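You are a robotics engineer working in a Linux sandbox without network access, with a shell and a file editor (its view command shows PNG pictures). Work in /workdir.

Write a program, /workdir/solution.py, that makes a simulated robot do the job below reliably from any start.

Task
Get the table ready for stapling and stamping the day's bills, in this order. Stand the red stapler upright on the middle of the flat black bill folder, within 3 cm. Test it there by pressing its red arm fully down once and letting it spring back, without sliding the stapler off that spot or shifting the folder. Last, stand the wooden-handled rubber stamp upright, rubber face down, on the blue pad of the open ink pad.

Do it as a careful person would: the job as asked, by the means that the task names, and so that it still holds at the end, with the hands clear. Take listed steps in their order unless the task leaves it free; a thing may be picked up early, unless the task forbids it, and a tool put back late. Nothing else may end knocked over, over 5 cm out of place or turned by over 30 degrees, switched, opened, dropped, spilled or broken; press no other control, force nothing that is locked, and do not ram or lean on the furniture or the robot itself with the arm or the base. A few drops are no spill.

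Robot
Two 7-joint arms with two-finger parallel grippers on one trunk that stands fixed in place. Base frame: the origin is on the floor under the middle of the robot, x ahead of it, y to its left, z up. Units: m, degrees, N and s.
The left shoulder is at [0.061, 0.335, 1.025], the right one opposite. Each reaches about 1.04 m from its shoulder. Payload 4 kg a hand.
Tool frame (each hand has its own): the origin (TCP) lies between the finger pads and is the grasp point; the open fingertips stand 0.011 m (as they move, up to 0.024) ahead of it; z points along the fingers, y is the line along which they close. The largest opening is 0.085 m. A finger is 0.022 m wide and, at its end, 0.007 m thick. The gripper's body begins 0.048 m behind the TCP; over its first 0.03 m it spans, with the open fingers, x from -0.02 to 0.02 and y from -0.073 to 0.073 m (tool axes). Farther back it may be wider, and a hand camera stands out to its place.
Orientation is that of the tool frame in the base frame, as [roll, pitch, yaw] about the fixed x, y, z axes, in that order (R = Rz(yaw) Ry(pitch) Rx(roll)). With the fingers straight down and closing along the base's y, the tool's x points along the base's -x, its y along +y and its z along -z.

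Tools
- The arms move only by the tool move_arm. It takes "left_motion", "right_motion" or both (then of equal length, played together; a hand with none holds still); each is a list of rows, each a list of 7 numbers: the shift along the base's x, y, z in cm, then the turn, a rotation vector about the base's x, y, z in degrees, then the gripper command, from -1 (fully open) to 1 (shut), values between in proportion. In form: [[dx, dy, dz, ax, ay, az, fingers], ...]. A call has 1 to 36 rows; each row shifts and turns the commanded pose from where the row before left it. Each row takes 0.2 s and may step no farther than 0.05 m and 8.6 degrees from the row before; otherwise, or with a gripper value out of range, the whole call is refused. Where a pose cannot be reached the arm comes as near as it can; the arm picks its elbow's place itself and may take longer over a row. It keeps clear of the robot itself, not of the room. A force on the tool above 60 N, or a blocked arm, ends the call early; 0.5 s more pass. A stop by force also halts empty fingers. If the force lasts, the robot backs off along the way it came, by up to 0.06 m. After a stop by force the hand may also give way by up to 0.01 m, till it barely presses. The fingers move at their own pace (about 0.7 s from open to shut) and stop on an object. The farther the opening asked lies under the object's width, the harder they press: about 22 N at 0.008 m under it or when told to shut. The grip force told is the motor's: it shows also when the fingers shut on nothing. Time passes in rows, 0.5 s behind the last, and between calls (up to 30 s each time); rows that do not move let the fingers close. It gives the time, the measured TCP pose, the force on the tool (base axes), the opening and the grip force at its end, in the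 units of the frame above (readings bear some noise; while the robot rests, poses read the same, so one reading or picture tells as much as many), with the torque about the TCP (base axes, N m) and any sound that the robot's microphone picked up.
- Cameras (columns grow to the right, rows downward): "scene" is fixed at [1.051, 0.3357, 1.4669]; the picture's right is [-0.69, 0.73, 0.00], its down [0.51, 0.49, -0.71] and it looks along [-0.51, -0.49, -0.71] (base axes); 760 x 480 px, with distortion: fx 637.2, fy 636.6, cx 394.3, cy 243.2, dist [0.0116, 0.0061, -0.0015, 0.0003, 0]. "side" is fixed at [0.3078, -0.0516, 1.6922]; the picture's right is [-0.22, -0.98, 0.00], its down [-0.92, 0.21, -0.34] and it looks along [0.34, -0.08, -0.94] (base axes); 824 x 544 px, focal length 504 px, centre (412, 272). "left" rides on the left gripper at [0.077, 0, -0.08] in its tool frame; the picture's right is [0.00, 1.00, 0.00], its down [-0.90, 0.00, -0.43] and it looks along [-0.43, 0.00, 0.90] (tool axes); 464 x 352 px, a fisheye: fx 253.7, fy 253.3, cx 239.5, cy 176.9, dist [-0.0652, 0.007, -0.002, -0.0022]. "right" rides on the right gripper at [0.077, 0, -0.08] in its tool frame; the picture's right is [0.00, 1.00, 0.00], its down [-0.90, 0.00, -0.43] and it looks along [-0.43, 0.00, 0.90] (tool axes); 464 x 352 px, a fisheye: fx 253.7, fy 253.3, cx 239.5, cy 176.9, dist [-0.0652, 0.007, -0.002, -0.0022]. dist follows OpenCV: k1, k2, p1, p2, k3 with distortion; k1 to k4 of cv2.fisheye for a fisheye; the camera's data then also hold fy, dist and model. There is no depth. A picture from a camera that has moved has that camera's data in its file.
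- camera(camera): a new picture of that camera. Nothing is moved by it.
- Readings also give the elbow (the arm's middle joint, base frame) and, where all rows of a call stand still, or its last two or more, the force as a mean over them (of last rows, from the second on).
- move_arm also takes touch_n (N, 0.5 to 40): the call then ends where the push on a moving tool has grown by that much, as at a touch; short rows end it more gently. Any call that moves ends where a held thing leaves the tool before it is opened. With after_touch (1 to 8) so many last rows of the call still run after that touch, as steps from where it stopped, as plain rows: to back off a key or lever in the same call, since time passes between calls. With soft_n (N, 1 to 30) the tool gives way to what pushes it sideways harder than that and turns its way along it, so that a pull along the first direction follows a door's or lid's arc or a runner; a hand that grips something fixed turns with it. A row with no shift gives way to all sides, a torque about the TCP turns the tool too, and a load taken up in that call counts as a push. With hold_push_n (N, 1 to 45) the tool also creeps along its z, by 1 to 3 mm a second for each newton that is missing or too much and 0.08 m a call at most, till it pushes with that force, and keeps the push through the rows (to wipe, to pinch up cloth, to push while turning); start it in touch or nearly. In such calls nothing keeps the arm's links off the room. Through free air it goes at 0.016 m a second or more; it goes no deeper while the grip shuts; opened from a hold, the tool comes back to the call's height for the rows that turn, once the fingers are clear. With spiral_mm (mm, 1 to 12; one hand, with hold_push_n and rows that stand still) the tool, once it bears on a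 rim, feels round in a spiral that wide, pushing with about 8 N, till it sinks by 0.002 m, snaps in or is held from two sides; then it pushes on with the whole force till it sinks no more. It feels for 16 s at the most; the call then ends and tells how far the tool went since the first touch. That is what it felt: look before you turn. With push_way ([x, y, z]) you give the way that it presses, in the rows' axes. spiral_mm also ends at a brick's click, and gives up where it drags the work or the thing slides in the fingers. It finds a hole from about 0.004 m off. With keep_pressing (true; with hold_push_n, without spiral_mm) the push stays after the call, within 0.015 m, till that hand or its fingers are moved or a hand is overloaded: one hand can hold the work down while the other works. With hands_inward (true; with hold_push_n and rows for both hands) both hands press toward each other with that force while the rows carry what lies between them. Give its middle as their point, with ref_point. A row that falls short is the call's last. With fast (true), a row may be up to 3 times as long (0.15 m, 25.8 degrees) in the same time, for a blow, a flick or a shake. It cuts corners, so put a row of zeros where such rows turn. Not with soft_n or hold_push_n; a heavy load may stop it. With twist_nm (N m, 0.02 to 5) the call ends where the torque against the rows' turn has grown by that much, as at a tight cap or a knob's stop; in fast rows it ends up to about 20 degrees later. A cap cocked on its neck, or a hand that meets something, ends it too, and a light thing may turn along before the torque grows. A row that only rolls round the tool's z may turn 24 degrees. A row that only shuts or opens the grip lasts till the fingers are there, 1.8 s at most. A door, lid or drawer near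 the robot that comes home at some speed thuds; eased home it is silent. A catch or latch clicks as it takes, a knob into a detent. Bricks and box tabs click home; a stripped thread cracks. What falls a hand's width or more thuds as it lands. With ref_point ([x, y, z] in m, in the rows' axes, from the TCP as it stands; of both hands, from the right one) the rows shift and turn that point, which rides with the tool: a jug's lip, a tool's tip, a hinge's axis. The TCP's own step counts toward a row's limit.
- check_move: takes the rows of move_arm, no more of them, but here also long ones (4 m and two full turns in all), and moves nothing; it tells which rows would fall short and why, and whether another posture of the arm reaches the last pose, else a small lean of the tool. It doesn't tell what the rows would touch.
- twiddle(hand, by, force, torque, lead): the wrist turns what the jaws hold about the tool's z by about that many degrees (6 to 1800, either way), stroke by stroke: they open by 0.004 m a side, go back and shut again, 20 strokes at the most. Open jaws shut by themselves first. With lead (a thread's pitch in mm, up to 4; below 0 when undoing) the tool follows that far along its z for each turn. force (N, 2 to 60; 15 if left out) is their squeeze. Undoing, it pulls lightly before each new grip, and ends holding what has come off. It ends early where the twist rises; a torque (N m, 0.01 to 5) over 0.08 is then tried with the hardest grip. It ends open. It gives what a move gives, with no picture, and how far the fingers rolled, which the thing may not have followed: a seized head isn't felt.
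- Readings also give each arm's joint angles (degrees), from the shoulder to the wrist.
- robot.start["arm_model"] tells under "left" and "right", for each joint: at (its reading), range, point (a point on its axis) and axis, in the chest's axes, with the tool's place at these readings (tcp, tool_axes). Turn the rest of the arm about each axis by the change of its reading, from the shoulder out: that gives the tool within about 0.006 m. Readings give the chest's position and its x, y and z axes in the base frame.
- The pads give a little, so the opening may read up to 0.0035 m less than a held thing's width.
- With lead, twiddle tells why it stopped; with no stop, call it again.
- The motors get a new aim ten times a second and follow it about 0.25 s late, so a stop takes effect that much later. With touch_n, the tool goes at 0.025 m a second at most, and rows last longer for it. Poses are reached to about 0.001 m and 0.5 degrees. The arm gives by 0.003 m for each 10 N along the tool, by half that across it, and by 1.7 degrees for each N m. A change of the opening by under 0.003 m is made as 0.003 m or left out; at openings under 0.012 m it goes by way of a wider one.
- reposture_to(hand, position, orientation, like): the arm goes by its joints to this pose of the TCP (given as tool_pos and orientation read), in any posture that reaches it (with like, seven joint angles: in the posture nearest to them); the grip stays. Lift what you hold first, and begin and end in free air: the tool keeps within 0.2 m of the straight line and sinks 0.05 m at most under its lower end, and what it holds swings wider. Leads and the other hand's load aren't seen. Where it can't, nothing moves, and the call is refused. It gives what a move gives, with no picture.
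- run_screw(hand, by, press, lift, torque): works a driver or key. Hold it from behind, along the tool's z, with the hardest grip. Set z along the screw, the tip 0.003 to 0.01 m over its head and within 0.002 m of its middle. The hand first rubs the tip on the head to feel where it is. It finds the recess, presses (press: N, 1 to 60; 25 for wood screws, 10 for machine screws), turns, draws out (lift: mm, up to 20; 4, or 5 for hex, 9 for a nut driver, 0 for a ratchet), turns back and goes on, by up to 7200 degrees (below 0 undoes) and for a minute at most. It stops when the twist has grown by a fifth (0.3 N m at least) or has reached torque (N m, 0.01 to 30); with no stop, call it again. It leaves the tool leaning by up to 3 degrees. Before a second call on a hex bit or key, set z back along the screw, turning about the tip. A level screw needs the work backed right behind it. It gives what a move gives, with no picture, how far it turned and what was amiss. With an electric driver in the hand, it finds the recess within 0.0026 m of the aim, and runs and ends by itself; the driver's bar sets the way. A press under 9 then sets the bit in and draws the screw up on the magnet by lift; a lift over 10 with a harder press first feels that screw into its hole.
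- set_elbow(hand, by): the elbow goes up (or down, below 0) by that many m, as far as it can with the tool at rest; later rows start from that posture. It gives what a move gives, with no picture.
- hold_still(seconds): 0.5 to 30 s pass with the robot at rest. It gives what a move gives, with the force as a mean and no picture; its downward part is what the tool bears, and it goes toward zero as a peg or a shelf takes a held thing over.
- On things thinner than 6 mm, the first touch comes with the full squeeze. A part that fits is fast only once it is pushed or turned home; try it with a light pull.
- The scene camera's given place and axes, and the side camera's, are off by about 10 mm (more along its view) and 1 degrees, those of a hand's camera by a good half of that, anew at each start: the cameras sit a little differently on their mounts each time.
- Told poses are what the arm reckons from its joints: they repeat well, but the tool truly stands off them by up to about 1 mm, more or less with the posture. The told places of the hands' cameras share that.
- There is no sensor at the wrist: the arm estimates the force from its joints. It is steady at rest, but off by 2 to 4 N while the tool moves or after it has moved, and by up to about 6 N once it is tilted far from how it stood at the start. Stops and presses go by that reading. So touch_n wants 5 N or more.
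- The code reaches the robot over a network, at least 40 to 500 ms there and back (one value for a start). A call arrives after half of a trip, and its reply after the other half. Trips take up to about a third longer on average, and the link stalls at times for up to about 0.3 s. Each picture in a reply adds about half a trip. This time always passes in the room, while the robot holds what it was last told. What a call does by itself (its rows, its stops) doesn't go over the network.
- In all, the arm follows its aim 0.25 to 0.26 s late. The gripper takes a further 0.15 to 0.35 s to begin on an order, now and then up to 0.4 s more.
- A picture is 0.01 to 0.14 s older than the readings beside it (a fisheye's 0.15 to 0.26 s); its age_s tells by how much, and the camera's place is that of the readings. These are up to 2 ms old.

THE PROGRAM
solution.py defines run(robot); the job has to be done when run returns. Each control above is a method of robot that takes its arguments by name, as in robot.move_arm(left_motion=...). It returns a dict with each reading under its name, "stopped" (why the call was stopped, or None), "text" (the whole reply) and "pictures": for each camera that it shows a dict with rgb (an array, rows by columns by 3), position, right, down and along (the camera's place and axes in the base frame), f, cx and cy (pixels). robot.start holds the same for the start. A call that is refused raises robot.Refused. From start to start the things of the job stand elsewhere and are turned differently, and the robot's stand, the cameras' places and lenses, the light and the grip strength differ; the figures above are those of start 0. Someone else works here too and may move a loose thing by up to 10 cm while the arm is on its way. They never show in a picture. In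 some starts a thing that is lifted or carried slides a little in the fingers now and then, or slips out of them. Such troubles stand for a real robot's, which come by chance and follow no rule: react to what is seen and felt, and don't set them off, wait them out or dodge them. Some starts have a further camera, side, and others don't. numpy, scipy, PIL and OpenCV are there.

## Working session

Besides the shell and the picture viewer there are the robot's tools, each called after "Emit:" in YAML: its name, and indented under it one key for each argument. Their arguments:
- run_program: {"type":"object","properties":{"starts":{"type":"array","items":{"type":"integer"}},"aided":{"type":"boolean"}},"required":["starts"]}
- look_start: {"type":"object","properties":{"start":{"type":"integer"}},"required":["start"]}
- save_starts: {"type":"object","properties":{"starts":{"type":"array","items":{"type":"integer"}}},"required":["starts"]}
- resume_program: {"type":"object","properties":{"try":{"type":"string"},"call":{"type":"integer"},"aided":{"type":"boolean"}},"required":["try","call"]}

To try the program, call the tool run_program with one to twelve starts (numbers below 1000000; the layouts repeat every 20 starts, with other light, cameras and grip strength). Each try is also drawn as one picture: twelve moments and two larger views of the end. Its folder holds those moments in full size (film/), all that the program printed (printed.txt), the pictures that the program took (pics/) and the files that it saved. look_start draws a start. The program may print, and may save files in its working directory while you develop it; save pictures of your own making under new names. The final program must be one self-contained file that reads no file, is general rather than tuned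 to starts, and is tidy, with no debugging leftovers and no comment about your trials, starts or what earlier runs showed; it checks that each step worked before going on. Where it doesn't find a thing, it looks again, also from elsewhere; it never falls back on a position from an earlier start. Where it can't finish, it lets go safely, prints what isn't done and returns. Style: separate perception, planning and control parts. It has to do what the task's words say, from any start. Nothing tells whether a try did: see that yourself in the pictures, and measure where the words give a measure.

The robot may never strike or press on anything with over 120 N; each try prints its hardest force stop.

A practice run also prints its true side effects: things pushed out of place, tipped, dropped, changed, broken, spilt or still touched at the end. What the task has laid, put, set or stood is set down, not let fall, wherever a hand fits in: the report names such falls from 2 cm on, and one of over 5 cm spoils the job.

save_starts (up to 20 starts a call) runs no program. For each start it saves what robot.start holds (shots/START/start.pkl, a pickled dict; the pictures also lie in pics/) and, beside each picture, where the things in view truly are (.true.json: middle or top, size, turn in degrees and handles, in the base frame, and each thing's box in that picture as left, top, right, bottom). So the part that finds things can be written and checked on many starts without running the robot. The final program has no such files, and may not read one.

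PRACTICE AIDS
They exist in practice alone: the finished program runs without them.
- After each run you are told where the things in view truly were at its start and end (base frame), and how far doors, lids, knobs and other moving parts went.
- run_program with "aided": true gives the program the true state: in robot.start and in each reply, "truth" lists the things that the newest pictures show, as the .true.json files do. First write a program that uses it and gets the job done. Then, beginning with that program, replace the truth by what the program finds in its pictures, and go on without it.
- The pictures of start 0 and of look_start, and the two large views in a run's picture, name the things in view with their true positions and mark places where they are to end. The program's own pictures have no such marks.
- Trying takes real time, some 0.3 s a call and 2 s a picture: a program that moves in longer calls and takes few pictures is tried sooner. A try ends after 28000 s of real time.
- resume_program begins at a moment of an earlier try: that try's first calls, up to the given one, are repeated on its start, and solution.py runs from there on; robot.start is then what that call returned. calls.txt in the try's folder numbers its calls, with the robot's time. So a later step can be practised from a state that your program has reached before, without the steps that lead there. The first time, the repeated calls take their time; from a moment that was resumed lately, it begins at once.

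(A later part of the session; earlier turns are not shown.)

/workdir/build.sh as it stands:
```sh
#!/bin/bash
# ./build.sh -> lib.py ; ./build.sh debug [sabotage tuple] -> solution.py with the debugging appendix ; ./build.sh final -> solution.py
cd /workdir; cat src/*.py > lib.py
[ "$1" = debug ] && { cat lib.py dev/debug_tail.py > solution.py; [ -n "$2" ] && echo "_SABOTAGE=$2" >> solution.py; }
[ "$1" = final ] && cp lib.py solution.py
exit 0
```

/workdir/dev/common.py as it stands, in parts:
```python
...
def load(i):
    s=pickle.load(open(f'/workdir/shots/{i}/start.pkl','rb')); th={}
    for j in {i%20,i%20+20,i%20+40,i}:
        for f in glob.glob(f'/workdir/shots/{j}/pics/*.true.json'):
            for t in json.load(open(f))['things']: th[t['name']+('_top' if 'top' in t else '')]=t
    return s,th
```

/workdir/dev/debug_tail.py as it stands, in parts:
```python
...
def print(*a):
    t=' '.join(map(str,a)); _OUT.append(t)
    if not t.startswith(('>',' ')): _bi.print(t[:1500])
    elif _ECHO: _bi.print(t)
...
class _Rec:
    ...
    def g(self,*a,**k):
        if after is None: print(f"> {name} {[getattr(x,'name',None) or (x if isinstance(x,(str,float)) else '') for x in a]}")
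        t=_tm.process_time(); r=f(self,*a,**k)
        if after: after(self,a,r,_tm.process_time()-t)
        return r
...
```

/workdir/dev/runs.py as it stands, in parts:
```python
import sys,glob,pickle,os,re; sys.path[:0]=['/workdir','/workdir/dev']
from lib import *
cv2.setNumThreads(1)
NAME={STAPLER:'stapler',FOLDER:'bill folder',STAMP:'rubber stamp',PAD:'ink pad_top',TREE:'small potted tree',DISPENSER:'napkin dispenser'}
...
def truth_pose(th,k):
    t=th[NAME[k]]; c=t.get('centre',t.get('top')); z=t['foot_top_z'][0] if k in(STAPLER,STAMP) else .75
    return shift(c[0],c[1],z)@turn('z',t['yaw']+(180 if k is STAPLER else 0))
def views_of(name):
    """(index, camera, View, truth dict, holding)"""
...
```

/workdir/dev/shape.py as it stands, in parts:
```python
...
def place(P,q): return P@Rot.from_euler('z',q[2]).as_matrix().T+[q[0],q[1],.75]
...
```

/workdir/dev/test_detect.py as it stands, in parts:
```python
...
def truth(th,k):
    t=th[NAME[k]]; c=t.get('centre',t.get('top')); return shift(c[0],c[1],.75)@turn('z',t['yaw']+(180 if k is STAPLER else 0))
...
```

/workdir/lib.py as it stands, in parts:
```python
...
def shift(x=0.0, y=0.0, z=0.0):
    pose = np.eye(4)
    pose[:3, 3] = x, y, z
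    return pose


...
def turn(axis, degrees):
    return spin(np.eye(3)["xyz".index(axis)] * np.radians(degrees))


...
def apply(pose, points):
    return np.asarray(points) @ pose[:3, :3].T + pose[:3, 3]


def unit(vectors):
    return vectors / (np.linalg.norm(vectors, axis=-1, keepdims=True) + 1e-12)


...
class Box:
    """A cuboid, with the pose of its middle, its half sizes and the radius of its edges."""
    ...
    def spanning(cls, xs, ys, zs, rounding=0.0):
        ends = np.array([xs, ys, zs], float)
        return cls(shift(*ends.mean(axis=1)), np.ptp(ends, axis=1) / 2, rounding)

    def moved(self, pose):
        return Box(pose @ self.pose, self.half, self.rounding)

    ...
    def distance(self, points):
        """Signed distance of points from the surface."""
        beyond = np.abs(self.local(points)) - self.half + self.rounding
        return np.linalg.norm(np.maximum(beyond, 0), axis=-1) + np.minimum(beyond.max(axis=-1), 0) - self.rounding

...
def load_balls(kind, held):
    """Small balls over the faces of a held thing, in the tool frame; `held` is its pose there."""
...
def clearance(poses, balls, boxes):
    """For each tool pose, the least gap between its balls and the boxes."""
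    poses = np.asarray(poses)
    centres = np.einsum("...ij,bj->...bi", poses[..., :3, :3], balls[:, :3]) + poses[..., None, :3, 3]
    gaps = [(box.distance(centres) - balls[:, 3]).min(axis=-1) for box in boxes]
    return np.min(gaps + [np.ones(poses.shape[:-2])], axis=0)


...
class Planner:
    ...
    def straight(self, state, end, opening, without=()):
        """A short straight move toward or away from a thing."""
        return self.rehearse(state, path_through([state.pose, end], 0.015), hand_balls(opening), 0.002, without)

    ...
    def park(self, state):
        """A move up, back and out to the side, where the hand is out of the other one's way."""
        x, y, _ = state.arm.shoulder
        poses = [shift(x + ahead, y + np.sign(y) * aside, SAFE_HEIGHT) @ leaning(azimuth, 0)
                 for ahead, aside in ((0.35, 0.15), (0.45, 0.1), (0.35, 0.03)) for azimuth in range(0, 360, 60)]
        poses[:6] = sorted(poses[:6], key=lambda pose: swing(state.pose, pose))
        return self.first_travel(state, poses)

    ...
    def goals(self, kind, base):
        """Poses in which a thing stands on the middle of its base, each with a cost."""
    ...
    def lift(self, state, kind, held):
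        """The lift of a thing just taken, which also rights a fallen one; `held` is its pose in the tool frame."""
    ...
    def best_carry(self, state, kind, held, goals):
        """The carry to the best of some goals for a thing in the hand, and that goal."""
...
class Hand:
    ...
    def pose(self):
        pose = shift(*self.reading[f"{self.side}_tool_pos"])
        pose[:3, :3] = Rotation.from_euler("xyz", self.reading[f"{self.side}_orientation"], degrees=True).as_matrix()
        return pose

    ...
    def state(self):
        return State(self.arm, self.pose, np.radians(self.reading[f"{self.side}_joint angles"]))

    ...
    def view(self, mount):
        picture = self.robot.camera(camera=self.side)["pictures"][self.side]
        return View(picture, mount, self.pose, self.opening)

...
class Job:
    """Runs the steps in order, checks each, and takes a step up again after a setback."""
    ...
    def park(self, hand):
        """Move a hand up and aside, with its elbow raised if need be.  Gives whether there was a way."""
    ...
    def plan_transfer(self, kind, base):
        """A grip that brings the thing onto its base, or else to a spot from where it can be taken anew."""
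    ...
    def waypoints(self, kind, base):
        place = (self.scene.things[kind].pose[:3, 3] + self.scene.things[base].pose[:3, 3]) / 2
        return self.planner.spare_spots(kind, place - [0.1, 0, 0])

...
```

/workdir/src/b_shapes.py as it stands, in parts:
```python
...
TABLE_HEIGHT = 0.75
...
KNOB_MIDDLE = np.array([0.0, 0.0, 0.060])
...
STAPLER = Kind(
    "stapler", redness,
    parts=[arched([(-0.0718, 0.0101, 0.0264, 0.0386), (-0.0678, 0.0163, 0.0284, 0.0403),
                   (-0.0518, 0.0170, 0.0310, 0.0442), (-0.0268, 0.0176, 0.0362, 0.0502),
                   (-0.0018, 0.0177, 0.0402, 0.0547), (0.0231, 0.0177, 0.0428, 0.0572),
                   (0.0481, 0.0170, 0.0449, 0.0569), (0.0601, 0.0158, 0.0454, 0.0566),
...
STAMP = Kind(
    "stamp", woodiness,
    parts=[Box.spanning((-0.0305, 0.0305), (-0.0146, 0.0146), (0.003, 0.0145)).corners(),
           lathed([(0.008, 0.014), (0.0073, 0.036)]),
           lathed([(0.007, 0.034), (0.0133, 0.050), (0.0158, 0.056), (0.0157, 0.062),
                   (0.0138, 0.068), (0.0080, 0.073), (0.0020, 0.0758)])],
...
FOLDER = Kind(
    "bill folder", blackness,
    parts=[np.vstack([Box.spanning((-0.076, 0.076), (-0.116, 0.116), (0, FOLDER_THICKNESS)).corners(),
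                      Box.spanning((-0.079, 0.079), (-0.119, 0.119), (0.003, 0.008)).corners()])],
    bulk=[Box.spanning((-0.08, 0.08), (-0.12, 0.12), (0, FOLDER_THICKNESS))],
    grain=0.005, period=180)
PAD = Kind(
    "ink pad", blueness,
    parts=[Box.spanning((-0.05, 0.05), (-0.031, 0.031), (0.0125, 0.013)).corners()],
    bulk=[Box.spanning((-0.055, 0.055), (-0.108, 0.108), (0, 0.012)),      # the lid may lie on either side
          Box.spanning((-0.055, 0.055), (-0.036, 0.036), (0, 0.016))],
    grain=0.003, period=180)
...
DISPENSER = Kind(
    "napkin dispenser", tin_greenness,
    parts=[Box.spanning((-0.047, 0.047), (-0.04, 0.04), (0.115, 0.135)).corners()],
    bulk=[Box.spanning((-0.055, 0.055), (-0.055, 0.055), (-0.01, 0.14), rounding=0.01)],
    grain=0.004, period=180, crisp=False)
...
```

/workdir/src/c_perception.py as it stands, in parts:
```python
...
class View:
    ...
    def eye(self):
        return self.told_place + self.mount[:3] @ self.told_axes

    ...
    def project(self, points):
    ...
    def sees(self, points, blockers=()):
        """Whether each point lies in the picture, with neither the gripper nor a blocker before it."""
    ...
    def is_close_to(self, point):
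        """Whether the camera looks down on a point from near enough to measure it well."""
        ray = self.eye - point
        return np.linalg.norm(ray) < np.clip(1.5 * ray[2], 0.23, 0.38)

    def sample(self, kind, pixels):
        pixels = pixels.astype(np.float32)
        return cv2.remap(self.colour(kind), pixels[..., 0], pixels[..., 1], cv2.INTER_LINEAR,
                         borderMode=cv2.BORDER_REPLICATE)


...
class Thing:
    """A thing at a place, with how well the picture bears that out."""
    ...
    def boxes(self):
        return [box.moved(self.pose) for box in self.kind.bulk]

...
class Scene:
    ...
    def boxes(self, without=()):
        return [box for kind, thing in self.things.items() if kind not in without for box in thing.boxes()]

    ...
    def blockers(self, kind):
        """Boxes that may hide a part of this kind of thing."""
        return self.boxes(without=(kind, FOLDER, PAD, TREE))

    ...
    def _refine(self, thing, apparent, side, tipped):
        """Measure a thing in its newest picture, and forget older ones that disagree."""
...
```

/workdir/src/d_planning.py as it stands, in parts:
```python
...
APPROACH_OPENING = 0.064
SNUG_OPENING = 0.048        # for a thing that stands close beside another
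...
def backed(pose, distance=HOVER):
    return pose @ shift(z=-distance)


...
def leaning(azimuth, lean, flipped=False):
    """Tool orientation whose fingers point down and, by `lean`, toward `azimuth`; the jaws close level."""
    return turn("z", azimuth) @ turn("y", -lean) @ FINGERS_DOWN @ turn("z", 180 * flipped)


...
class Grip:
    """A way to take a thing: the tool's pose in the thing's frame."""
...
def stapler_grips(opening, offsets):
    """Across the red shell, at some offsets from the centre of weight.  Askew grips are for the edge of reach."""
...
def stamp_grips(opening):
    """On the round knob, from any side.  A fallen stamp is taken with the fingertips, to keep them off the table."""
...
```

View /workdir/my/m.png

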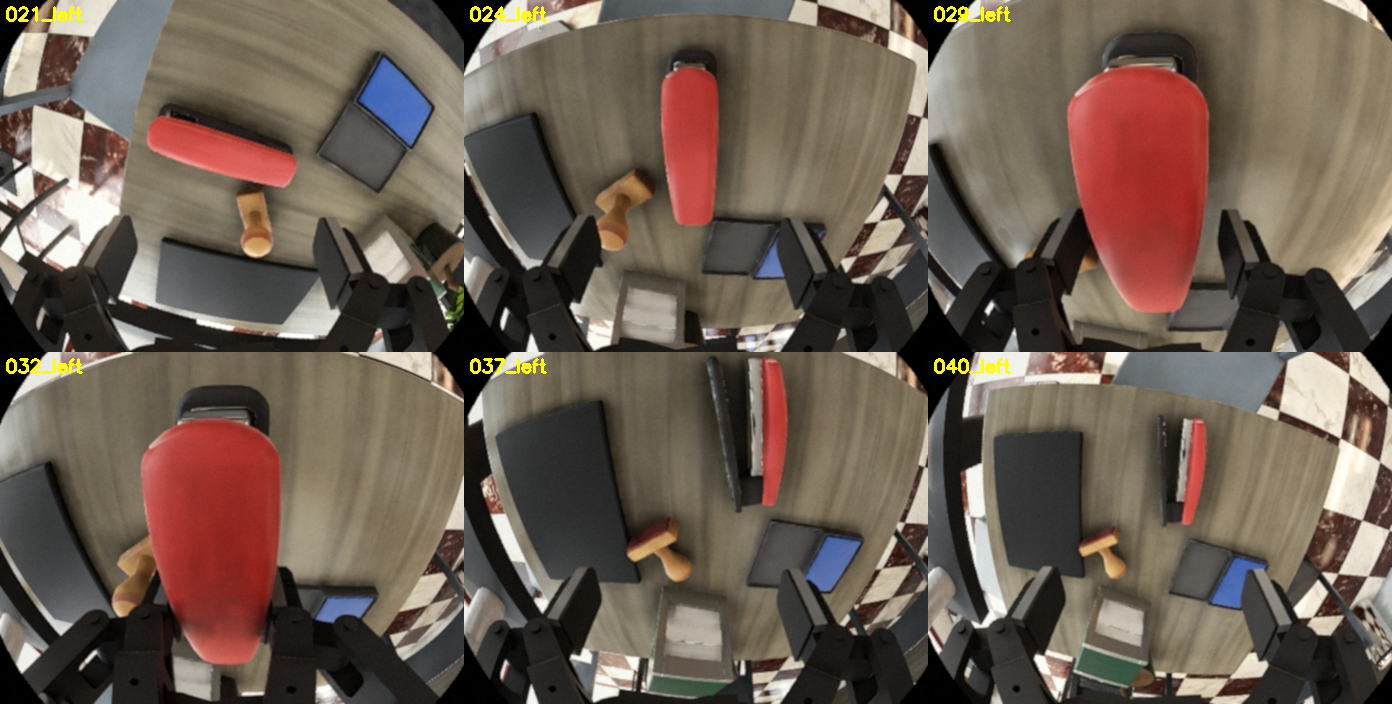

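```bash
cd /workdir && cat dev/test_moved.py; cat my/t11.py; cat dev/layouts.py; sed -n 1,60p dev/test_plan.py; python3 - <<'E'
import pickle,glob,re,numpy as np
for d in sorted(glob.glob('/workdir/runs/01[4569]_*')):
    L=pickle.load(open(d+'/log.pkl','rb')); out=[]
    for i,(m,kw,r) in enumerate(L):
        for h in('left','right'):
            if m=='move_arm' and h+'_motion' in kw and r[h+'_grasp_force']>10 and r[h+'_width']>.02:
                rows=np.array(kw[h+'_motion']); 
                if np.linalg.norm(rows[:,:2].sum(0))>3 and np.cumsum(rows[:,2]).max()>2.5: out.append((i,round(r[h+'_width'],3),round(np.cumsum(rows[:,2]).max(),1)))
    if out: print(d.split('/')[-1],out)
E
```

```text
"""Planner on layouts with the stapler (or stamp) moved at random."""
import sys,time; sys.path[:0]=['.','dev']
from test_detect import *
class Fake:
    def __init__(s,st): s.start=st
KIND={'stapler':(STAPLER,FOLDER),'stamp':(STAMP,PAD)}[sys.argv[4] if len(sys.argv)>4 else 'stapler']
TIGHT=len(sys.argv)>5
def cases(i,N):
    s,th=load(i); j=Job(Fake(s)); P=j.planner; kind,base=KIND
    for k in KINDS:
        if NAME[k] in th: j.scene.things[k]=Thing(k,truth(th,k),fit=1); j.scene._surveyed.append(truth(th,k)[:3,3]); k.crisp and j.scene._placings.append(j.scene.things[k])
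    if kind is STAMP: j.scene.things[STAPLER]=Thing(STAPLER,P.goals(STAPLER,FOLDER)[6][0])
    st=[P.park(h.state).end for h in j.hands]
    T0=j.scene.things[kind].pose; rng=np.random.default_rng(i); foot=load_balls(kind,np.eye(4)); n=tries=0
    while n<N:
        d=rng.uniform(.03,.1); a=rng.uniform(0,2*np.pi); T=slid(T0,np.r_[d*np.cos(a),d*np.sin(a),np.radians(rng.uniform(-30,30))])
        gap=clearance(T,foot,j.scene.boxes(without=(kind,)))
        tries+=1
        if tries>3000: return
        if gap<.008 or (TIGHT and clearance(T,foot,j.scene.boxes(without=(kind,FOLDER,PAD)))>.03): continue
        n+=1; j.scene.things[kind]=Thing(kind,T); yield j,st,T,gap
def one(i):
    out=[]; kind,base=KIND
    for n,(j,st,T,gap) in enumerate(cases(i,int(sys.argv[3]))):
        P=j.planner; t=time.time(); how='FAIL'
        for h,(goals,grips) in zip(('direct','snug','via','snugvia'),product((P.goals,j.waypoints),(ROOMY_GRIPS,SNUG_GRIPS))):
            g,ap=P.transfer(st,kind,grips[kind],goals(kind,base))
            if g: how=h; break
        near=min((clearance(T,load_balls(kind,np.eye(4)),t_.boxes()),k.name) for k,t_ in j.scene.things.items() if k is not kind)
        out.append((how,g.cost if g else 9,f"{i}.{n} {how} ({T[0,3]:.3f},{T[1,3]:.3f}) h{heading(T):.0f} near {near[1]} {near[0]:.3f} cost {g and round(g.cost,2)} {g and ap.end.arm.side} {time.time()-t:.0f}s",time.time()-t))
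    return out
if __name__=='__main__':
    R=sum(Pool(2).map(one,range(int(sys.argv[1]),int(sys.argv[2])),1),[])
    for how,c,o,t in R:
        if how!='direct' or c>1.5 or t>10: print(o)
    print(len(R),sum(r[0]=='FAIL' for r in R),'fail; mean time',np.mean([r[3] for r in R]))
import sys; sys.path.insert(0,'dev')
from runs import *
import time
def setup(run,n):
    L=load_run(run)
    class Fake: start=L[0][2]
    j=Job(Fake); th={}
    for m,kw,r in L[:n]:
        for x in r.get('truth') or []: th[x['name']+('_top' if 'top' in x else '')]=x
    last=[r for m,kw,r in L[:n] if 'left_tool_pos' in r][-1]
    for h in j.hands: h.reading=last
    for k in KINDS:
        if NAME[k] in th: j.scene.things[k]=Thing(k,truth_pose(th,k),fit=1); k.crisp and j.scene._placings.append(j.scene.things[k])
    return j,th
def lying_pose(t):
    c=np.array(t['centre']); z=unit(np.array(t['handles'][0])-c); x=unit(np.cross([0,0,1],z)); T=np.eye(4); T[:3,:3]=np.c_[x,np.cross(z,x),z]; T[:3,3]=c-.039*z; return T
if __name__=='__main__':
  for run,n in(('013_start20',147),('013_start27',140)):
    j,th=setup(run,n); P=j.planner; T=lying_pose(th['rubber stamp']); j.scene.things[STAMP]=thing=Thing(STAMP,T); print(run,np.round(T,3))
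    kind=STAMP; grips=GRIPS[kind]; picks=T@np.array([g.reach for g in grips])
    a=(clearance(picks, BODY_BALLS, thing.boxes()) > -0.001); b=picks[:,2,2]<-.55; c=clearance(picks, hand_balls(KNOB_WIDTH), P.obstacles(without=(kind,)))
    print(a.sum(),(a&b).sum(),(a&b&(c>.001)).sum(),np.round(np.sort(c[a&b])[-10:],4))
    for st in [h.state for h in j.hands]:
      for n in np.where(a&b&(c>.001))[0]:
        g=grips[n]; held=np.linalg.inv(g.hold); goals=P.goals(STAMP,PAD); places=np.array([x for x,_ in goals])@g.hold
        if not np.isfinite(P._strain(st.arm,picks[n],kind)): continue
        ap=P.travel(st,backed(picks[n])); d=ap and P.straight(ap.end,picks[n],APPROACH_OPENING,(kind,)); l=d and P.lift(d.end,kind,held)
        print(st.arm.side,n,round(g.cost,2),np.round(picks[n][:3,2],2),round(float(P._strain(st.arm,picks[n],kind)),2),np.round(P._strain(st.arm,places,kind).min(),2),bool(ap),bool(d),bool(l),l and P.best_carry(l.end,kind,held,goals)[0] is not None)
    t=time.time(); print(j.attempt(lambda:j.plan_transfer(STAMP,PAD)),time.time()-t)
import sys; sys.path[:0]=['.','dev']
from test_detect import *
ims=[]
for i in range(20):
    s,th=load(i); im=np.full((400,300,3),255,np.uint8)
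    px=lambda p:np.int32(np.c_[(0.3-p[:,1])*400*300/360,(1.1-p[:,0])*400*300/360+30])
    for k,c in zip(KINDS,[(0,0,255),(60,60,60),(0,140,255),(255,0,0),(0,160,0),(120,120,0)]):
        if NAME[k] not in th: continue
        t=Thing(k,truth(th,k))
        for b in t.boxes(): cv2.polylines(im,[cv2.convexHull(px(b.corners()))],True,c,1)
        if k is STAPLER: cv2.circle(im,tuple(px(apply(t.pose,[STAPLER_PRESS_SPOT]))[0].tolist()),3,c,-1)
    t=th.get('ink pad'); t and cv2.circle(im,tuple(px(np.array([t['centre']]))[0].tolist()),2,(255,0,0),-1)
    for h in('left','right'): cv2.drawMarker(im,tuple(px(np.array([s[h+'_tool_pos']]))[0].tolist()),(200,0,200),0,10)
    cv2.putText(im,f"{i} z {s['left_tool_pos'][2]:.2f} {s['right_tool_pos'][2]:.2f}",(5,18),0,.5,(0,0,0),1); cv2.rectangle(im,(0,0),(299,399),(0,0,0)); ims.append(im[:330])
cv2.imwrite('my/layouts.png',np.vstack([np.hstack(ims[k:k+5]) for k in range(0,20,5)]))
import sys,time; sys.path[:0]=['.','dev']
from test_detect import *
class Fake:
    def __init__(s,st): s.start=st
def fmt(T): 
    return f"az{np.degrees(np.arctan2(T[1,2],T[0,2])):.0f} lean{np.degrees(np.arccos(-T[2,2].clip(-1,1))):.0f} hd{heading(T):.0f}"
def one(i):
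    s,th=load(i); j=Job(Fake(s)); P=j.planner; o=f'{i}:'
    for k in KINDS:
        if NAME[k] in th: j.scene.things[k]=Thing(k,truth(th,k),fit=1); j.scene._surveyed.append(truth(th,k)[:3,3]); k.crisp and j.scene._placings.append(j.scene.things[k])
    st={h.side:h.state for h in j.hands}; order=['left','right']
    def T(f,*a):
        nonlocal o
        t=time.time(); r=f(*a); o+=f' {f.__name__}({time.time()-t:.1f})'; return r
    for kind,base in((STAPLER,FOLDER),(STAMP,PAD)):
        o+='\n   '
        g,ap=T(P.transfer,[st[h] for h in order],kind,ROOMY_GRIPS[kind],P.goals(kind,base))
        if g is None: o+=' NOGRIP'; continue
        side=ap.end.arm.side; order.sort(key=lambda h:h!=side); o+=f' {side}'
        m=T(P.park,st[order[1]])
        if m: st[order[1]]=m.end
        else: o+=' NOPARK'
        hs=[]
        for k,d,u in((base,.24,0),(kind,.24,0),(kind,.18,1)):
            m=T(P.viewpoint,st[side],j.scene.things[k].pose[:3,3],d,hs[-1:] if u else [])
            if m: st[side]=m.end; hs.append(heading(m.end.pose)); o+=f'[{len(m.path)}]'
            else: o+=' NOVIEW'
        g,ap=T(P.transfer,[st[h] for h in order],kind,ROOMY_GRIPS[kind],P.goals(kind,base))
        if g is None: o+=' NOGRIP2'; continue
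        if ap.end.arm.side!=side: o+=' SWITCH'; side=ap.end.arm.side
        pick=j.scene.things[kind].pose@g.reach; o+=f'[{len(ap.path)}] {fmt(pick)} c{g.cost:.2f} slack{ap.end.arm.slack(pick):.3f}'
        d=P.straight(ap.end,pick,APPROACH_OPENING,(kind,)); held=np.linalg.inv(g.hold); l=P.lift(d.end,kind,held)
        c,goal=T(P.best_carry,l.end,kind,held,P.goals(kind,base)); place=goal@g.hold
        o+=f'[{len(c.path)}] zmax{max(p[2,3] for p in c.path)-l.end.pose[2,3]:.3f} {fmt(place)} slack{ap.end.arm.slack(place):.3f}'
        a=P.straight(c.end,place,APPROACH_OPENING,(kind,)); b=P.straight(a.end,backed(place),APPROACH_OPENING,(kind,))
        st[side]=b.end; j.scene.things[kind]=Thing(kind,goal)
        if kind is STAPLER:
            m,t=T(P.press,st[side])
            if m: st[side]=m.end; o+=f'[{len(m.path)}] {fmt(t)}'
            else: o+=' NOPRESS'
    m=T(P.park,st[order[0]]); o+=' NOPARK' if not m else ''
    return o
if __name__=='__main__':
    for o in Pool(2).imap(one,range(int(sys.argv[1]),int(sys.argv[2]))): print(o)
014_start66 [(45, 0.036, np.float64(12.5))]
014_start71 [(27, 0.035, np.float64(7.0))]
015_start4 [(80, 0.031, np.float64(5.4))]
016_start6 [(27, 0.035, np.float64(7.0))]
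```

```bash
cd /workdir && export OMP_NUM_THREADS=1 OPENBLAS_NUM_THREADS=1 && head -12 dev/test_detect.py; sed -i 's/^from lib import \*$/from lib import *\nKINDS=JOB_KINDS+(TREE,DISPENSER)/' dev/test_detect.py dev/runs.py; cat > dev/test_fallen.py <<'E'
"""Planner with the stamp lying at random places: plays the plans through, stage by stage."""
import sys,time; sys.path[:0]=['.','dev']
from test_detect import *
class Fake:
    def __init__(s,st): s.start=st
class FakeHand:
    def __init__(s,state): s.state=state; s.side=state.arm.side
def cases(i,N):
    s,th=load(i); j=Job(Fake(s)); P=j.planner
    for k in KINDS:
        if NAME[k] in th: j.scene.things[k]=Thing(k,truth(th,k),fit=1); j.scene._surveyed.append(truth(th,k)[:3,3]); k.crisp and j.scene._placings.append(j.scene.things[k])
    j.scene.things[STAPLER]=Thing(STAPLER,P.goals(STAPLER,FOLDER)[6][0])
    st=[P.park(h.state).end for h in j.hands]; j.hands=[FakeHand(x) for x in st]
    A,B=j.scene.things[STAMP].pose[:3,3].copy(),j.scene.things[PAD].pose[:3,3].copy(); rng=np.random.default_rng(i); foot=load_balls(STAMP,np.eye(4)); n=0
    while n<N:
        p=A+(B-A)*max(0,rng.uniform(-.5,1))+np.r_[rng.normal(0,.045,2),0]; T=shift(*p[:2],TABLE_HEIGHT)@turn('z',rng.uniform(0,360))@STAMP.fallen[rng.integers(2)]
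        if clearance(T,foot,j.scene.boxes(without=(STAMP,)))<0: continue
        n+=1; yield j,st,T
def play(j,T):
    P=j.planner; story=[]
    for stage in range(3):
        j.scene.things[STAMP]=Thing(STAMP,T)
        try: g,ap=j.plan_transfer(STAMP,PAD)
        except Setback: return story+['FAIL']
        held=np.linalg.inv(g.hold); d=P.straight(ap.end,T@g.reach,g.opening,(STAMP,)); l=P.lift(d.end,STAMP,held)
        j.scene.things[STAMP]=Thing(STAMP,l.end.pose@held)
        c,goal=P.best_carry(l.end,STAMP,held,P.goals(STAMP,PAD))
        if c: return story+['done']
        c,T=P.best_carry(l.end,STAMP,held,j.waypoints(STAMP,PAD))
        if not c: return story+['FAIL-held']
        story.append('stood' if T[2,2]>.9 else 'laid')
    return story+['FAIL-loop']
def one(i):
    out=[]
    for n,(j,st,T) in enumerate(cases(i,int(sys.argv[3]))):
        t=time.time(); how=' '.join(play(j,T)); knob=apply(T,KNOB_MIDDLE)
        near=min((min(float(b.distance(knob+[0,0,-.01*(k in(PAD,FOLDER))])) for b in t_.boxes()),k.name) for k,t_ in j.scene.things.items() if k is not STAMP)
        out.append((how,f"{i}.{n} {how} knob({knob[0]:.3f},{knob[1]:.3f}) points {np.degrees(np.arctan2(T[1,2],T[0,2])):.0f} near {near[1]} {near[0]:.3f} {time.time()-t:.0f}s",time.time()-t))
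    return out
if __name__=='__main__':
    from collections import Counter
    R=sum(Pool(2).map(one,range(int(sys.argv[1]),int(sys.argv[2])),1),[])
    for how,o,t in R:
        if 'FAIL' in how or t>40: print(o)
    print(Counter(r[0] for r in R),'mean time',np.mean([r[2] for r in R]))
E
./build.sh; time timeout 560 python3 dev/test_fallen.py 0 20 6
```

```text
import sys,time; sys.path[:0]=['.','dev']
from lib import *
from common import load
from multiprocessing import Pool
cv2.setNumThreads(1)
NAME={STAPLER:'stapler',FOLDER:'bill folder',STAMP:'rubber stamp',PAD:'ink pad_top',TREE:'small potted tree',DISPENSER:'napkin dispenser'}
def truth(th,k):
    t=th[NAME[k]]; c=t.get('centre',t.get('top')); return shift(c[0],c[1],.75)@turn('z',t['yaw']+(180 if k is STAPLER else 0))
def tool(s,h):
    T=shift(*s[h+'_tool_pos']); T[:3,:3]=Rotation.from_euler('xyz',s[h+'_orientation'],degrees=True).as_matrix(); return T
def one(i):
    s,th=load(i); out=[]
0.0 FAIL knob(0.743,-0.201) points -57 near napkin dispenser 0.050 0s
0.4 FAIL knob(0.744,-0.161) points -6 near ink pad 0.052 0s
1.1 FAIL knob(0.732,0.017) points 29 near ink pad 0.056 0s
1.3 FAIL knob(0.722,-0.016) points 11 near ink pad 0.064 0s
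1.5 FAIL knob(0.734,-0.035) points -48 near ink pad 0.060 0s
2.1 FAIL knob(0.822,0.087) points 6 near ink pad 0.095 0s
2.3 FAIL knob(0.718,0.056) points -25 near ink pad 0.062 0s
2.4 FAIL knob(0.834,0.045) points 52 near ink pad 0.061 0s
3.1 FAIL knob(0.800,-0.156) points 1 near ink pad 0.093 0s
4.0 FAIL knob(0.745,-0.135) points -90 near ink pad 0.034 15s
4.3 FAIL knob(0.780,-0.077) points 15 near ink pad 0.082 0s
4.4 FAIL knob(0.711,0.008) points -64 near ink pad 0.038 5s
4.5 FAIL knob(0.687,0.014) points -36 near ink pad 0.029 0s
5.1 FAIL knob(0.577,-0.157) points -72 near napkin dispenser 0.031 0s
6.1 FAIL knob(0.728,-0.001) points -52 near ink pad 0.087 1s
7.1 FAIL knob(0.468,-0.070) points -102 near bill folder 0.060 0s
7.3 FAIL knob(0.495,-0.126) points -87 near napkin dispenser 0.043 0s
7.4 FAIL knob(0.488,-0.116) points -130 near napkin dispenser 0.051 0s
8.1 FAIL knob(0.830,-0.074) points -23 near ink pad 0.092 0s
8.2 FAIL knob(0.802,-0.004) points 52 near ink pad 0.114 0s
8.4 FAIL knob(0.877,-0.020) points 42 near ink pad 0.157 0s
9.5 FAIL knob(0.572,-0.213) points -124 near ink pad 0.056 0s
10.0 FAIL knob(0.860,-0.033) points -36 near ink pad 0.091 0s
10.1 FAIL knob(0.860,0.002) points -55 near ink pad 0.092 0s
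10.2 FAIL knob(0.820,-0.078) points -72 near ink pad 0.051 1s
10.5 FAIL knob(0.850,-0.051) points 141 near ink pad 0.081 12s
11.3 FAIL knob(0.631,-0.101) points -32 near ink pad 0.035 2s
12.1 FAIL knob(0.641,-0.116) points -127 near ink pad 0.035 0s
14.2 FAIL knob(0.804,0.026) points 36 near ink pad 0.062 0s
14.4 FAIL knob(0.811,0.035) points 54 near ink pad 0.057 0s
14.5 FAIL knob(0.993,-0.091) points 92 near ink pad 0.040 0s
15.0 FAIL knob(0.840,-0.019) points -105 near ink pad 0.065 6s
15.1 FAIL knob(0.804,-0.008) points 173 near ink pad 0.029 61s
15.2 FAIL knob(0.851,-0.041) points -123 near ink pad 0.076 10s
15.3 FAIL knob(0.857,0.032) points 110 near ink pad 0.082 8s
15.4 FAIL knob(0.825,-0.112) points -81 near ink pad 0.050 4s
15.5 FAIL knob(0.795,0.017) points 120 near ink pad 0.020 0s
16.0 FAIL knob(0.863,0.025) points 173 near ink pad 0.031 3s
16.1 FAIL knob(0.887,-0.062) points 170 near ink pad 0.023 2s
16.2 FAIL knob(0.837,0.022) points -18 near ink pad 0.028 0s
16.3 FAIL knob(0.698,-0.167) points -37 near napkin dispenser 0.036 0s
16.4 FAIL knob(0.852,0.043) points 2 near ink pad 0.049 0s
16.5 FAIL knob(0.825,0.020) points -121 near ink pad 0.026 5s
17.3 FAIL-held knob(0.673,0.047) points 45 near ink pad 0.086 34s
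17.4 stood done knob(0.644,0.057) points 16 near ink pad 0.093 44s
18.1 FAIL knob(0.661,-0.097) points -99 near ink pad 0.053 2s
18.3 FAIL knob(0.622,-0.105) points -135 near napkin dispenser 0.086 2s
Counter({'done': 55, 'FAIL': 45, 'stood done': 19, 'FAIL-held': 1}) mean time 3.2981759230295817
real	3m26.139s
user	6m36.686s
sys	0m0.707s
```

```bash
cd /workdir && export OMP_NUM_THREADS=1 OPENBLAS_NUM_THREADS=1 && cat > my/t22.py <<'E'
import sys; sys.path.insert(0,'dev')
from runs import *
names=sorted(os.path.basename(d) for d in glob.glob('runs/01[456]_*'))
patch=np.array(list(product(np.linspace(-0.04,0.04,5),np.linspace(0.05,0.095,4),[0.004])))
for name in names[int(sys.argv[1])::2]:
    out=[]; sign=None
    for i,c,v,th,hold in views_of(name):
        if 'ink pad_top' not in th or c not in('left','right') or i<10: continue
        T=truth_pose(th,PAD)
        if not v.is_close_to(T[:3,3]): continue
        bl=[b for k in(STAPLER,STAMP,DISPENSER) if NAME[k] in th and 'foot_top_z' in th[NAME[k]] for b in Thing(k,truth_pose(th,k)).boxes()]
        d=[]
        for side in(1,-1):
            P=apply(T,patch*[1,side,1]); s=v.sees(P,bl)
            d.append(np.mean(s&(v.sample(FOLDER,v.project(P)[None])[0]>.5))-np.mean(s&(v.sample(FOLDER,v.project(P)[None])[0]<.5)))
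        out.append(f'{d[0]:.1f}/{d[1]:.1f}')
    print(name,' '.join(out))
E
(python3 my/t22.py 0 > /tmp/a0 2>&1 & python3 my/t22.py 1 > /tmp/a1 2>&1; wait); cat /tmp/a0 /tmp/a1 | cut -c1-200
```

```text
014_start60 0.7/0.0 1.0/0.0 1.0/0.0 1.0/-0.7 1.0/-0.8 1.0/-0.2 0.9/-0.7 0.9/-0.1 0.0/-0.8 0.9/-0.6 0.9/-0.6
014_start62 0.0/-0.8 1.0/-0.6 1.0/-0.6 0.2/-0.5 0.9/-1.0 1.0/-1.0 1.0/-1.0
014_start64 0.0/-0.9 1.0/-0.8 1.0/-0.9 1.0/-0.8 0.2/-0.7 0.0/-0.7 0.6/-1.0 0.6/-1.0
014_start66 0.6/-1.0 0.9/-0.8 0.1/-1.0 0.0/-1.0 0.1/-1.0 1.0/-1.0 1.0/-1.0 1.0/-1.0 0.5/-0.6 1.0/-0.8 1.0/-1.0 0.8/-1.0 1.0/-1.0 1.0/0.0 1.0/-1.0 1.0/-1.0
014_start68 0.2/0.0 1.0/-1.0 0.6/0.0 0.1/0.0 0.4/0.0 1.0/-1.0 1.0/-0.9 0.0/-0.8 1.0/-0.7 1.0/-0.7
014_start70 0.0/-0.9 1.0/-0.8 1.0/-0.8 1.0/-0.9 1.0/-0.8 1.0/-0.9 0.9/-1.0 0.9/-1.0 0.9/-1.0
015_start13 0.0/-1.0 1.0/-1.0 1.0/-1.0 1.0/-1.0 0.1/-1.0 0.2/-0.5 0.5/-0.9 0.5/-0.9
015_start37 0.0/-0.8 1.0/-1.0 1.0/-1.0 0.9/-1.0 0.9/-1.0 0.9/-1.0
015_start72 0.0/0.0 1.0/-0.7 0.2/0.0 1.0/-1.0 0.3/-1.0 0.5/-1.0 0.0/-1.0 1.0/-1.0 1.0/-1.0
015_start74 0.8/-0.5 0.8/-0.5
015_start76 0.0/-0.5 1.0/-0.4 1.0/-0.5 1.0/-0.5 1.0/-0.5 0.9/-0.4 1.0/-0.4 1.0/-0.6 1.0/-0.7 1.0/-0.6 1.0/-0.5 1.0/-0.1 0.8/-0.1 1.0/-0.9 1.0/-0.9
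015_start78 1.0/0.0 1.0/-0.8 0.8/-0.4 0.8/-0.9 0.8/-1.0 0.9/-0.8 1.0/-1.0 0.9/0.0 0.3/0.0 0.9/0.0 1.0/-1.0 1.0/-0.5 1.0/-1.0 1.0/-1.0 1.0/-1.0 0.0/-0.8 1.0/-0.8 1.0/-0.8
016_start12 0.0/0.0 0.0/0.0 1.0/-1.0 0.8/-1.0 0.1/-1.0 0.3/-1.0 1.0/-1.0 1.0/-1.0
016_start15 0.6/-0.8 1.0/-1.0 0.0/-1.0 0.0/-0.9 0.0/-1.0 1.0/-1.0 1.0/-1.0 0.0/-0.6 0.0/0.0 0.0/0.0 0.8/0.0 0.7/-1.0 0.7/-1.0
016_start34 1.0/-0.7 1.0/-1.0 1.0/-1.0 1.0/-0.8 1.0/-0.8 1.0/-0.6 0.2/0.0 1.0/-0.8 1.0/-0.8
016_start4 0.0/-0.9 1.0/-0.8 1.0/-0.9 1.0/-0.8 0.8/-0.9 0.0/-0.8 0.1/-0.7 0.4/-1.0 0.4/-1.0
016_start54 1.0/-0.7 1.0/-1.0 1.0/-0.9 1.0/-0.8 1.0/-0.8 0.8/-0.5 0.2/0.0 0.9/-0.7 0.9/-0.7
016_start74 0.8/-0.5 1.0/-0.8 1.0/-0.8 1.0/-0.6 0.9/-1.0 0.7/-1.0 0.8/-1.0
014_start61 1.0/0.0 0.2/-0.8 0.0/0.0 0.2/-0.8 0.0/-0.3 1.0/-1.0 1.0/0.0 1.0/-0.9 1.0/-1.0 1.0/-1.0
014_start63 0.0/-1.0 1.0/-0.7 1.0/-1.0 0.0/0.0 0.0/-0.7 0.0/-0.2 0.0/-0.5 0.0/0.0 0.0/0.0 0.0/0.0 0.0/0.0 0.0/0.0 1.0/-1.0 1.0/-1.0 1.0/-0.7 0.9/-0.1 0.8/0.0 0.8/-0.3 1.0/-0.9 1.0/-0.9 0.0/0.0
014_start65 0.8/-1.0 0.1/-1.0 0.9/-1.0 0.1/-0.7 0.9/-1.0 1.0/-1.0 0.6/-1.0 0.0/-1.0 1.0/-1.0 1.0/-1.0 1.0/0.0 0.6/0.0 0.9/0.0 0.9/-1.0 1.0/-1.0 1.0/-1.0
014_start67 0.0/0.0 1.0/-1.0 1.0/-1.0 0.0/0.0 0.0/0.0 0.0/0.0 1.0/-0.7 1.0/-0.9 1.0/-0.9
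014_start69 1.0/-0.6 1.0/0.5 0.6/0.3 0.9/0.5 1.0/0.1 1.0/0.1
014_start71 0.2/-0.2 1.0/-1.0 1.0/-1.0 0.2/-0.2 0.9/-0.3 0.9/-0.3
015_start20 0.8/0.0 1.0/0.2 1.0/0.1 0.8/0.0 1.0/0.2 1.0/-0.1 1.0/-0.6 1.0/-1.0 1.0/-0.4 0.9/-0.7 1.0/0.2 1.0/0.0 1.0/-0.9 1.0/-0.4 1.0/-0.2 1.0/-0.4 0.9/-0.7 0.9/-0.4 0.0/-0.7 0.9/-0.7 0.9/-0.6
015_start4 0.0/-0.9 0.9/-0.8 0.0/-0.8 0.0/-0.6 0.0/-0.8 1.0/-0.9 0.8/-0.9 0.9/-0.8 0.5/-0.8 0.9/-0.8 0.6/-0.1 1.0/-0.7 0.0/-1.0 1.0/-1.0 1.0/-1.0 1.0/-1.0 0.0/0.0 0.0/-0.2 0.6/-1.0 0.9/-1.0 0.9/-1.0
015_start73 0.0/-1.0 0.9/-1.0 1.0/-1.0 1.0/-1.0 0.1/-1.0 0.2/-0.6 0.4/-0.9 0.4/-0.9
015_start75 0.0/-1.0 1.0/-1.0 1.0/-1.0 0.9/-1.0 0.0/-0.8 0.0/0.0 0.0/0.0 0.9/-0.1 0.6/-1.0 0.7/-1.0
015_start77 0.0/-0.9 1.0/-0.9 1.0/-0.9 1.0/-1.0 0.0/-1.0 0.0/-0.9 0.0/-0.9 1.0/-1.0 0.1/-1.0 1.0/-1.0 0.2/-0.8 0.5/-1.0 0.8/-0.7 0.8/-0.8 1.0/-1.0 1.0/-1.0
015_start79 0.2/-0.2 1.0/-1.0 1.0/0.0 1.0/-1.0 0.8/-0.4 1.0/-0.7 1.0/-0.7
016_start13 0.0/-1.0 0.6/-1.0 0.6/-0.2 0.8/-0.4 1.0/-1.0 0.9/-1.0 0.1/-1.0 0.2/-0.5 0.4/-1.0 0.4/-1.0
016_start20 0.7/0.0 1.0/0.0 1.0/0.1 1.0/-0.5 1.0/-1.0 1.0/-0.4 0.9/-0.7 0.9/-0.3 0.0/-0.7 0.9/-0.7 0.9/-0.6
016_start35 0.0/-1.0 1.0/-0.8 0.0/-1.0 0.0/-0.9 0.0/-1.0 1.0/-1.0 1.0/-1.0 1.0/-0.9 0.6/-0.6 0.0/-0.2 0.0/0.0 0.2/-0.2 0.3/-1.0 0.3/-1.0
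016_start5 0.4/-1.0 1.0/-0.7 0.1/-1.0 0.0/-0.9 0.1/-1.0 0.1/0.0 0.2/0.0 0.9/-0.9 1.0/-1.0 0.8/-1.0 1.0/0.0 0.6/0.0 0.9/0.0 1.0/-1.0 1.0/-1.0 1.0/-1.0
016_start6 0.4/-1.0 0.9/-0.8 0.1/-1.0 0.0/-1.0 0.2/-1.0 1.0/-1.0 1.0/-1.0 1.0/-0.1 0.8/-1.0 0.8/-1.0
016_start78 1.0/0.0 1.0/-0.6 1.0/-1.0 0.1/0.1 0.9/-0.2 0.9/-0.2
```

```bash
cd /workdir && export OMP_NUM_THREADS=1 OPENBLAS_NUM_THREADS=1 && cp -r src my/src_v020 && cat > dev/e2.py <<'E'
import glob
def sub(old,new):
    hits=[p for p in glob.glob('/workdir/src/*.py') if old in open(p).read()]
    assert len(hits)==1 and open(hits[0]).read().count(old)==1,(old,hits)
    s=open(hits[0]).read(); open(hits[0],'w').write(s.replace(old,new))
E
python3 - <<'E'
import sys; sys.path.insert(0,'dev')
from e2 import sub
# ---- lid side
sub("""    bulk=[Box.spanning((-0.055, 0.055), (-0.108, 0.108), (0, 0.012)),      # the lid may lie on either side
          Box.spanning((-0.055, 0.055), (-0.036, 0.036), (0, 0.016))],
    grain=0.003, period=180)
""","""    bulk=[Box.spanning((-0.055, 0.055), (-0.036, 0.036), (0, 0.016))],
    grain=0.003, period=180)
PAD_LIDS = [Box.spanning((-0.055, 0.055), (side * 0.036, side * 0.108), (0, 0.012)) for side in (1, -1)]
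""")
sub("""        self._surveyed = []

    def boxes(self, without=()):
        return [box for kind, thing in self.things.items() if kind not in without for box in thing.boxes()]
""",'''        self._surveyed = []
        self._toward_lid = np.zeros(3)      # from the ink pad; the longer, the surer

    def boxes(self, without=()):
        boxes = [box for kind, thing in self.things.items() if kind not in without for box in thing.boxes()]
        if PAD in self.things and PAD not in without:
            pad = self.things[PAD].pose
            boxes += [lid.moved(pad) for lid in PAD_LIDS if pad[:3, :3] @ unit(lid.pose[:3, 3]) @ self._toward_lid > -1.5]
        return boxes
''')
sub("""            self._refine(thing, pose, side, thing.kind in tipped)
        return {kind: sighting and True for kind, sighting in sightings.items()}
""",'''            self._refine(thing, pose, side, thing.kind in tipped)
        if sightings.get(PAD):
            self._look_for_lid(view)
        return {kind: sighting and True for kind, sighting in sightings.items()}

    def _look_for_lid(self, view):
        """Weigh on which side of the ink pad its black lid lies open.  Until that is plain, it counts as on both."""
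        pad = self.things[PAD].pose
        for lid in PAD_LIDS:
            points = apply(pad @ lid.pose, np.array(list(product(*[np.linspace(-0.7, 0.7, 5)] * 2, [0]))) * lid.half)
            black = np.sign(view.sample(FOLDER, view.project(points)[None])[0] - 0.5)
            self._toward_lid += np.mean(black * view.sees(points, self.blockers(PAD))) * pad[:3, :3] @ unit(lid.pose[:3, 3])
''')
# ---- laying grips
sub('''def stamp_grips(opening):
    """On the round knob, from any side.  A fallen stamp is taken with the fingertips, to keep them off the table."""
    grips = []
    slants = [(lean, 0.0) for lean in range(0, 51, 10)] + list(product(range(40, 81, 10), (0.015, 0.02)))
''','''def stamp_grips(opening):
    """On the round knob, from any side.  A fallen stamp is taken with the fingertips, to keep them off the table."""
    grips = []
    slants = [(lean, 0.0) for lean in range(0, 51, 10)] + list(product(range(40, 81, 10), (0.015, 0.02)))
''')
sub('''ROOMY_GRIPS = {STAPLER: stapler_grips(APPROACH_OPENING, [0.0]), STAMP: stamp_grips(APPROACH_OPENING)}
SNUG_GRIPS = {STAPLER: stapler_grips(SNUG_OPENING, np.arange(-2, 3) * 0.015), STAMP: stamp_grips(SNUG_OPENING)}
''','''def shifting_grips():
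    """On a fallen stamp's knob, from where the hand can't stand it up but can lay it down in a better place."""
    grips = []
    for side, lean, roll, skew, back, flipped in product(
            (90, -90), range(-40, 41, 10), (0, -10, 10, -20, 20), (0, -15, 15), (0.015, 0.02), (False, True)):
        from_above = turn("x", side) @ turn("z", 90 + skew) @ turn("x", roll) @ leaning(0, lean, flipped)
        pose = backed(shift(*KNOB_MIDDLE) @ from_above, back)
        cost = 0.01 * abs(lean) + 0.03 * abs(roll) + 0.03 * abs(skew) + (back / 0.015) ** 3
        grips.append(Grip(pose, pose, SNUG_OPENING, cost, rights=False))
    return grips


GRIP_SETS = {STAPLER: [stapler_grips(APPROACH_OPENING, [0.0]), stapler_grips(SNUG_OPENING, np.arange(-2, 3) * 0.015)],
             STAMP: [stamp_grips(APPROACH_OPENING), stamp_grips(SNUG_OPENING)]}
SHIFTING_GRIPS = shifting_grips()
''')
sub("""    opening: float
    cost: float
""","""    opening: float
    cost: float
    rights: bool = True     # whether a fallen thing is turned upright as it is lifted
""")
E
grep -n "def spare_spots" -A16 src/d_planning.py
```

```text
334:    def spare_spots(self, kind, near):
335-        """Free places on the table to put a thing down and take it anew, each with a cost."""
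336-        grid = np.array([(near[0] + dx, near[1] + dy, TABLE_HEIGHT)
337-                         for dx, dy in product(np.arange(-0.3, 0.31, 0.025), repeat=2)])
338-        poses = np.reshape([shift(*spot) @ turn("z", yaw) for spot in grid[self.over_table(grid)]
339-                            for yaw in range(0, 360, 30)], (-1, 4, 4))
340-        foot = load_balls(kind, np.eye(4))
341-        gaps = clearance(poses, foot[foot[:, 2] < 0.001], self.scene.boxes(without=(kind,)))
342-        costs = 3 * np.linalg.norm(poses[:, :3, 3] - near, axis=1) + 20 * np.maximum(0.04 - gaps, 0)
343-        middle = 0.6 * kind.bulk[0].corners()
344-        return [(poses[index], costs[index]) for index in np.argsort(costs)
345-                if gaps[index] > 0.01 and self.over_table(apply(poses[index], middle)).all()][:120]
346-
347-    def lift(self, state, kind, held):
348-        """The lift of a thing just taken, which also rights a fallen one; `held` is its pose in the tool frame."""
349-        start, up, balls = state.pose, (state.pose @ held)[:3, 2], hand_balls(KNOB_WIDTH)
350-        top = raised(shift(z=0.015) @ start, TABLE_HEIGHT + CARRY_HEIGHTS[kind] + np.linalg.inv(held)[2, 3])
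```

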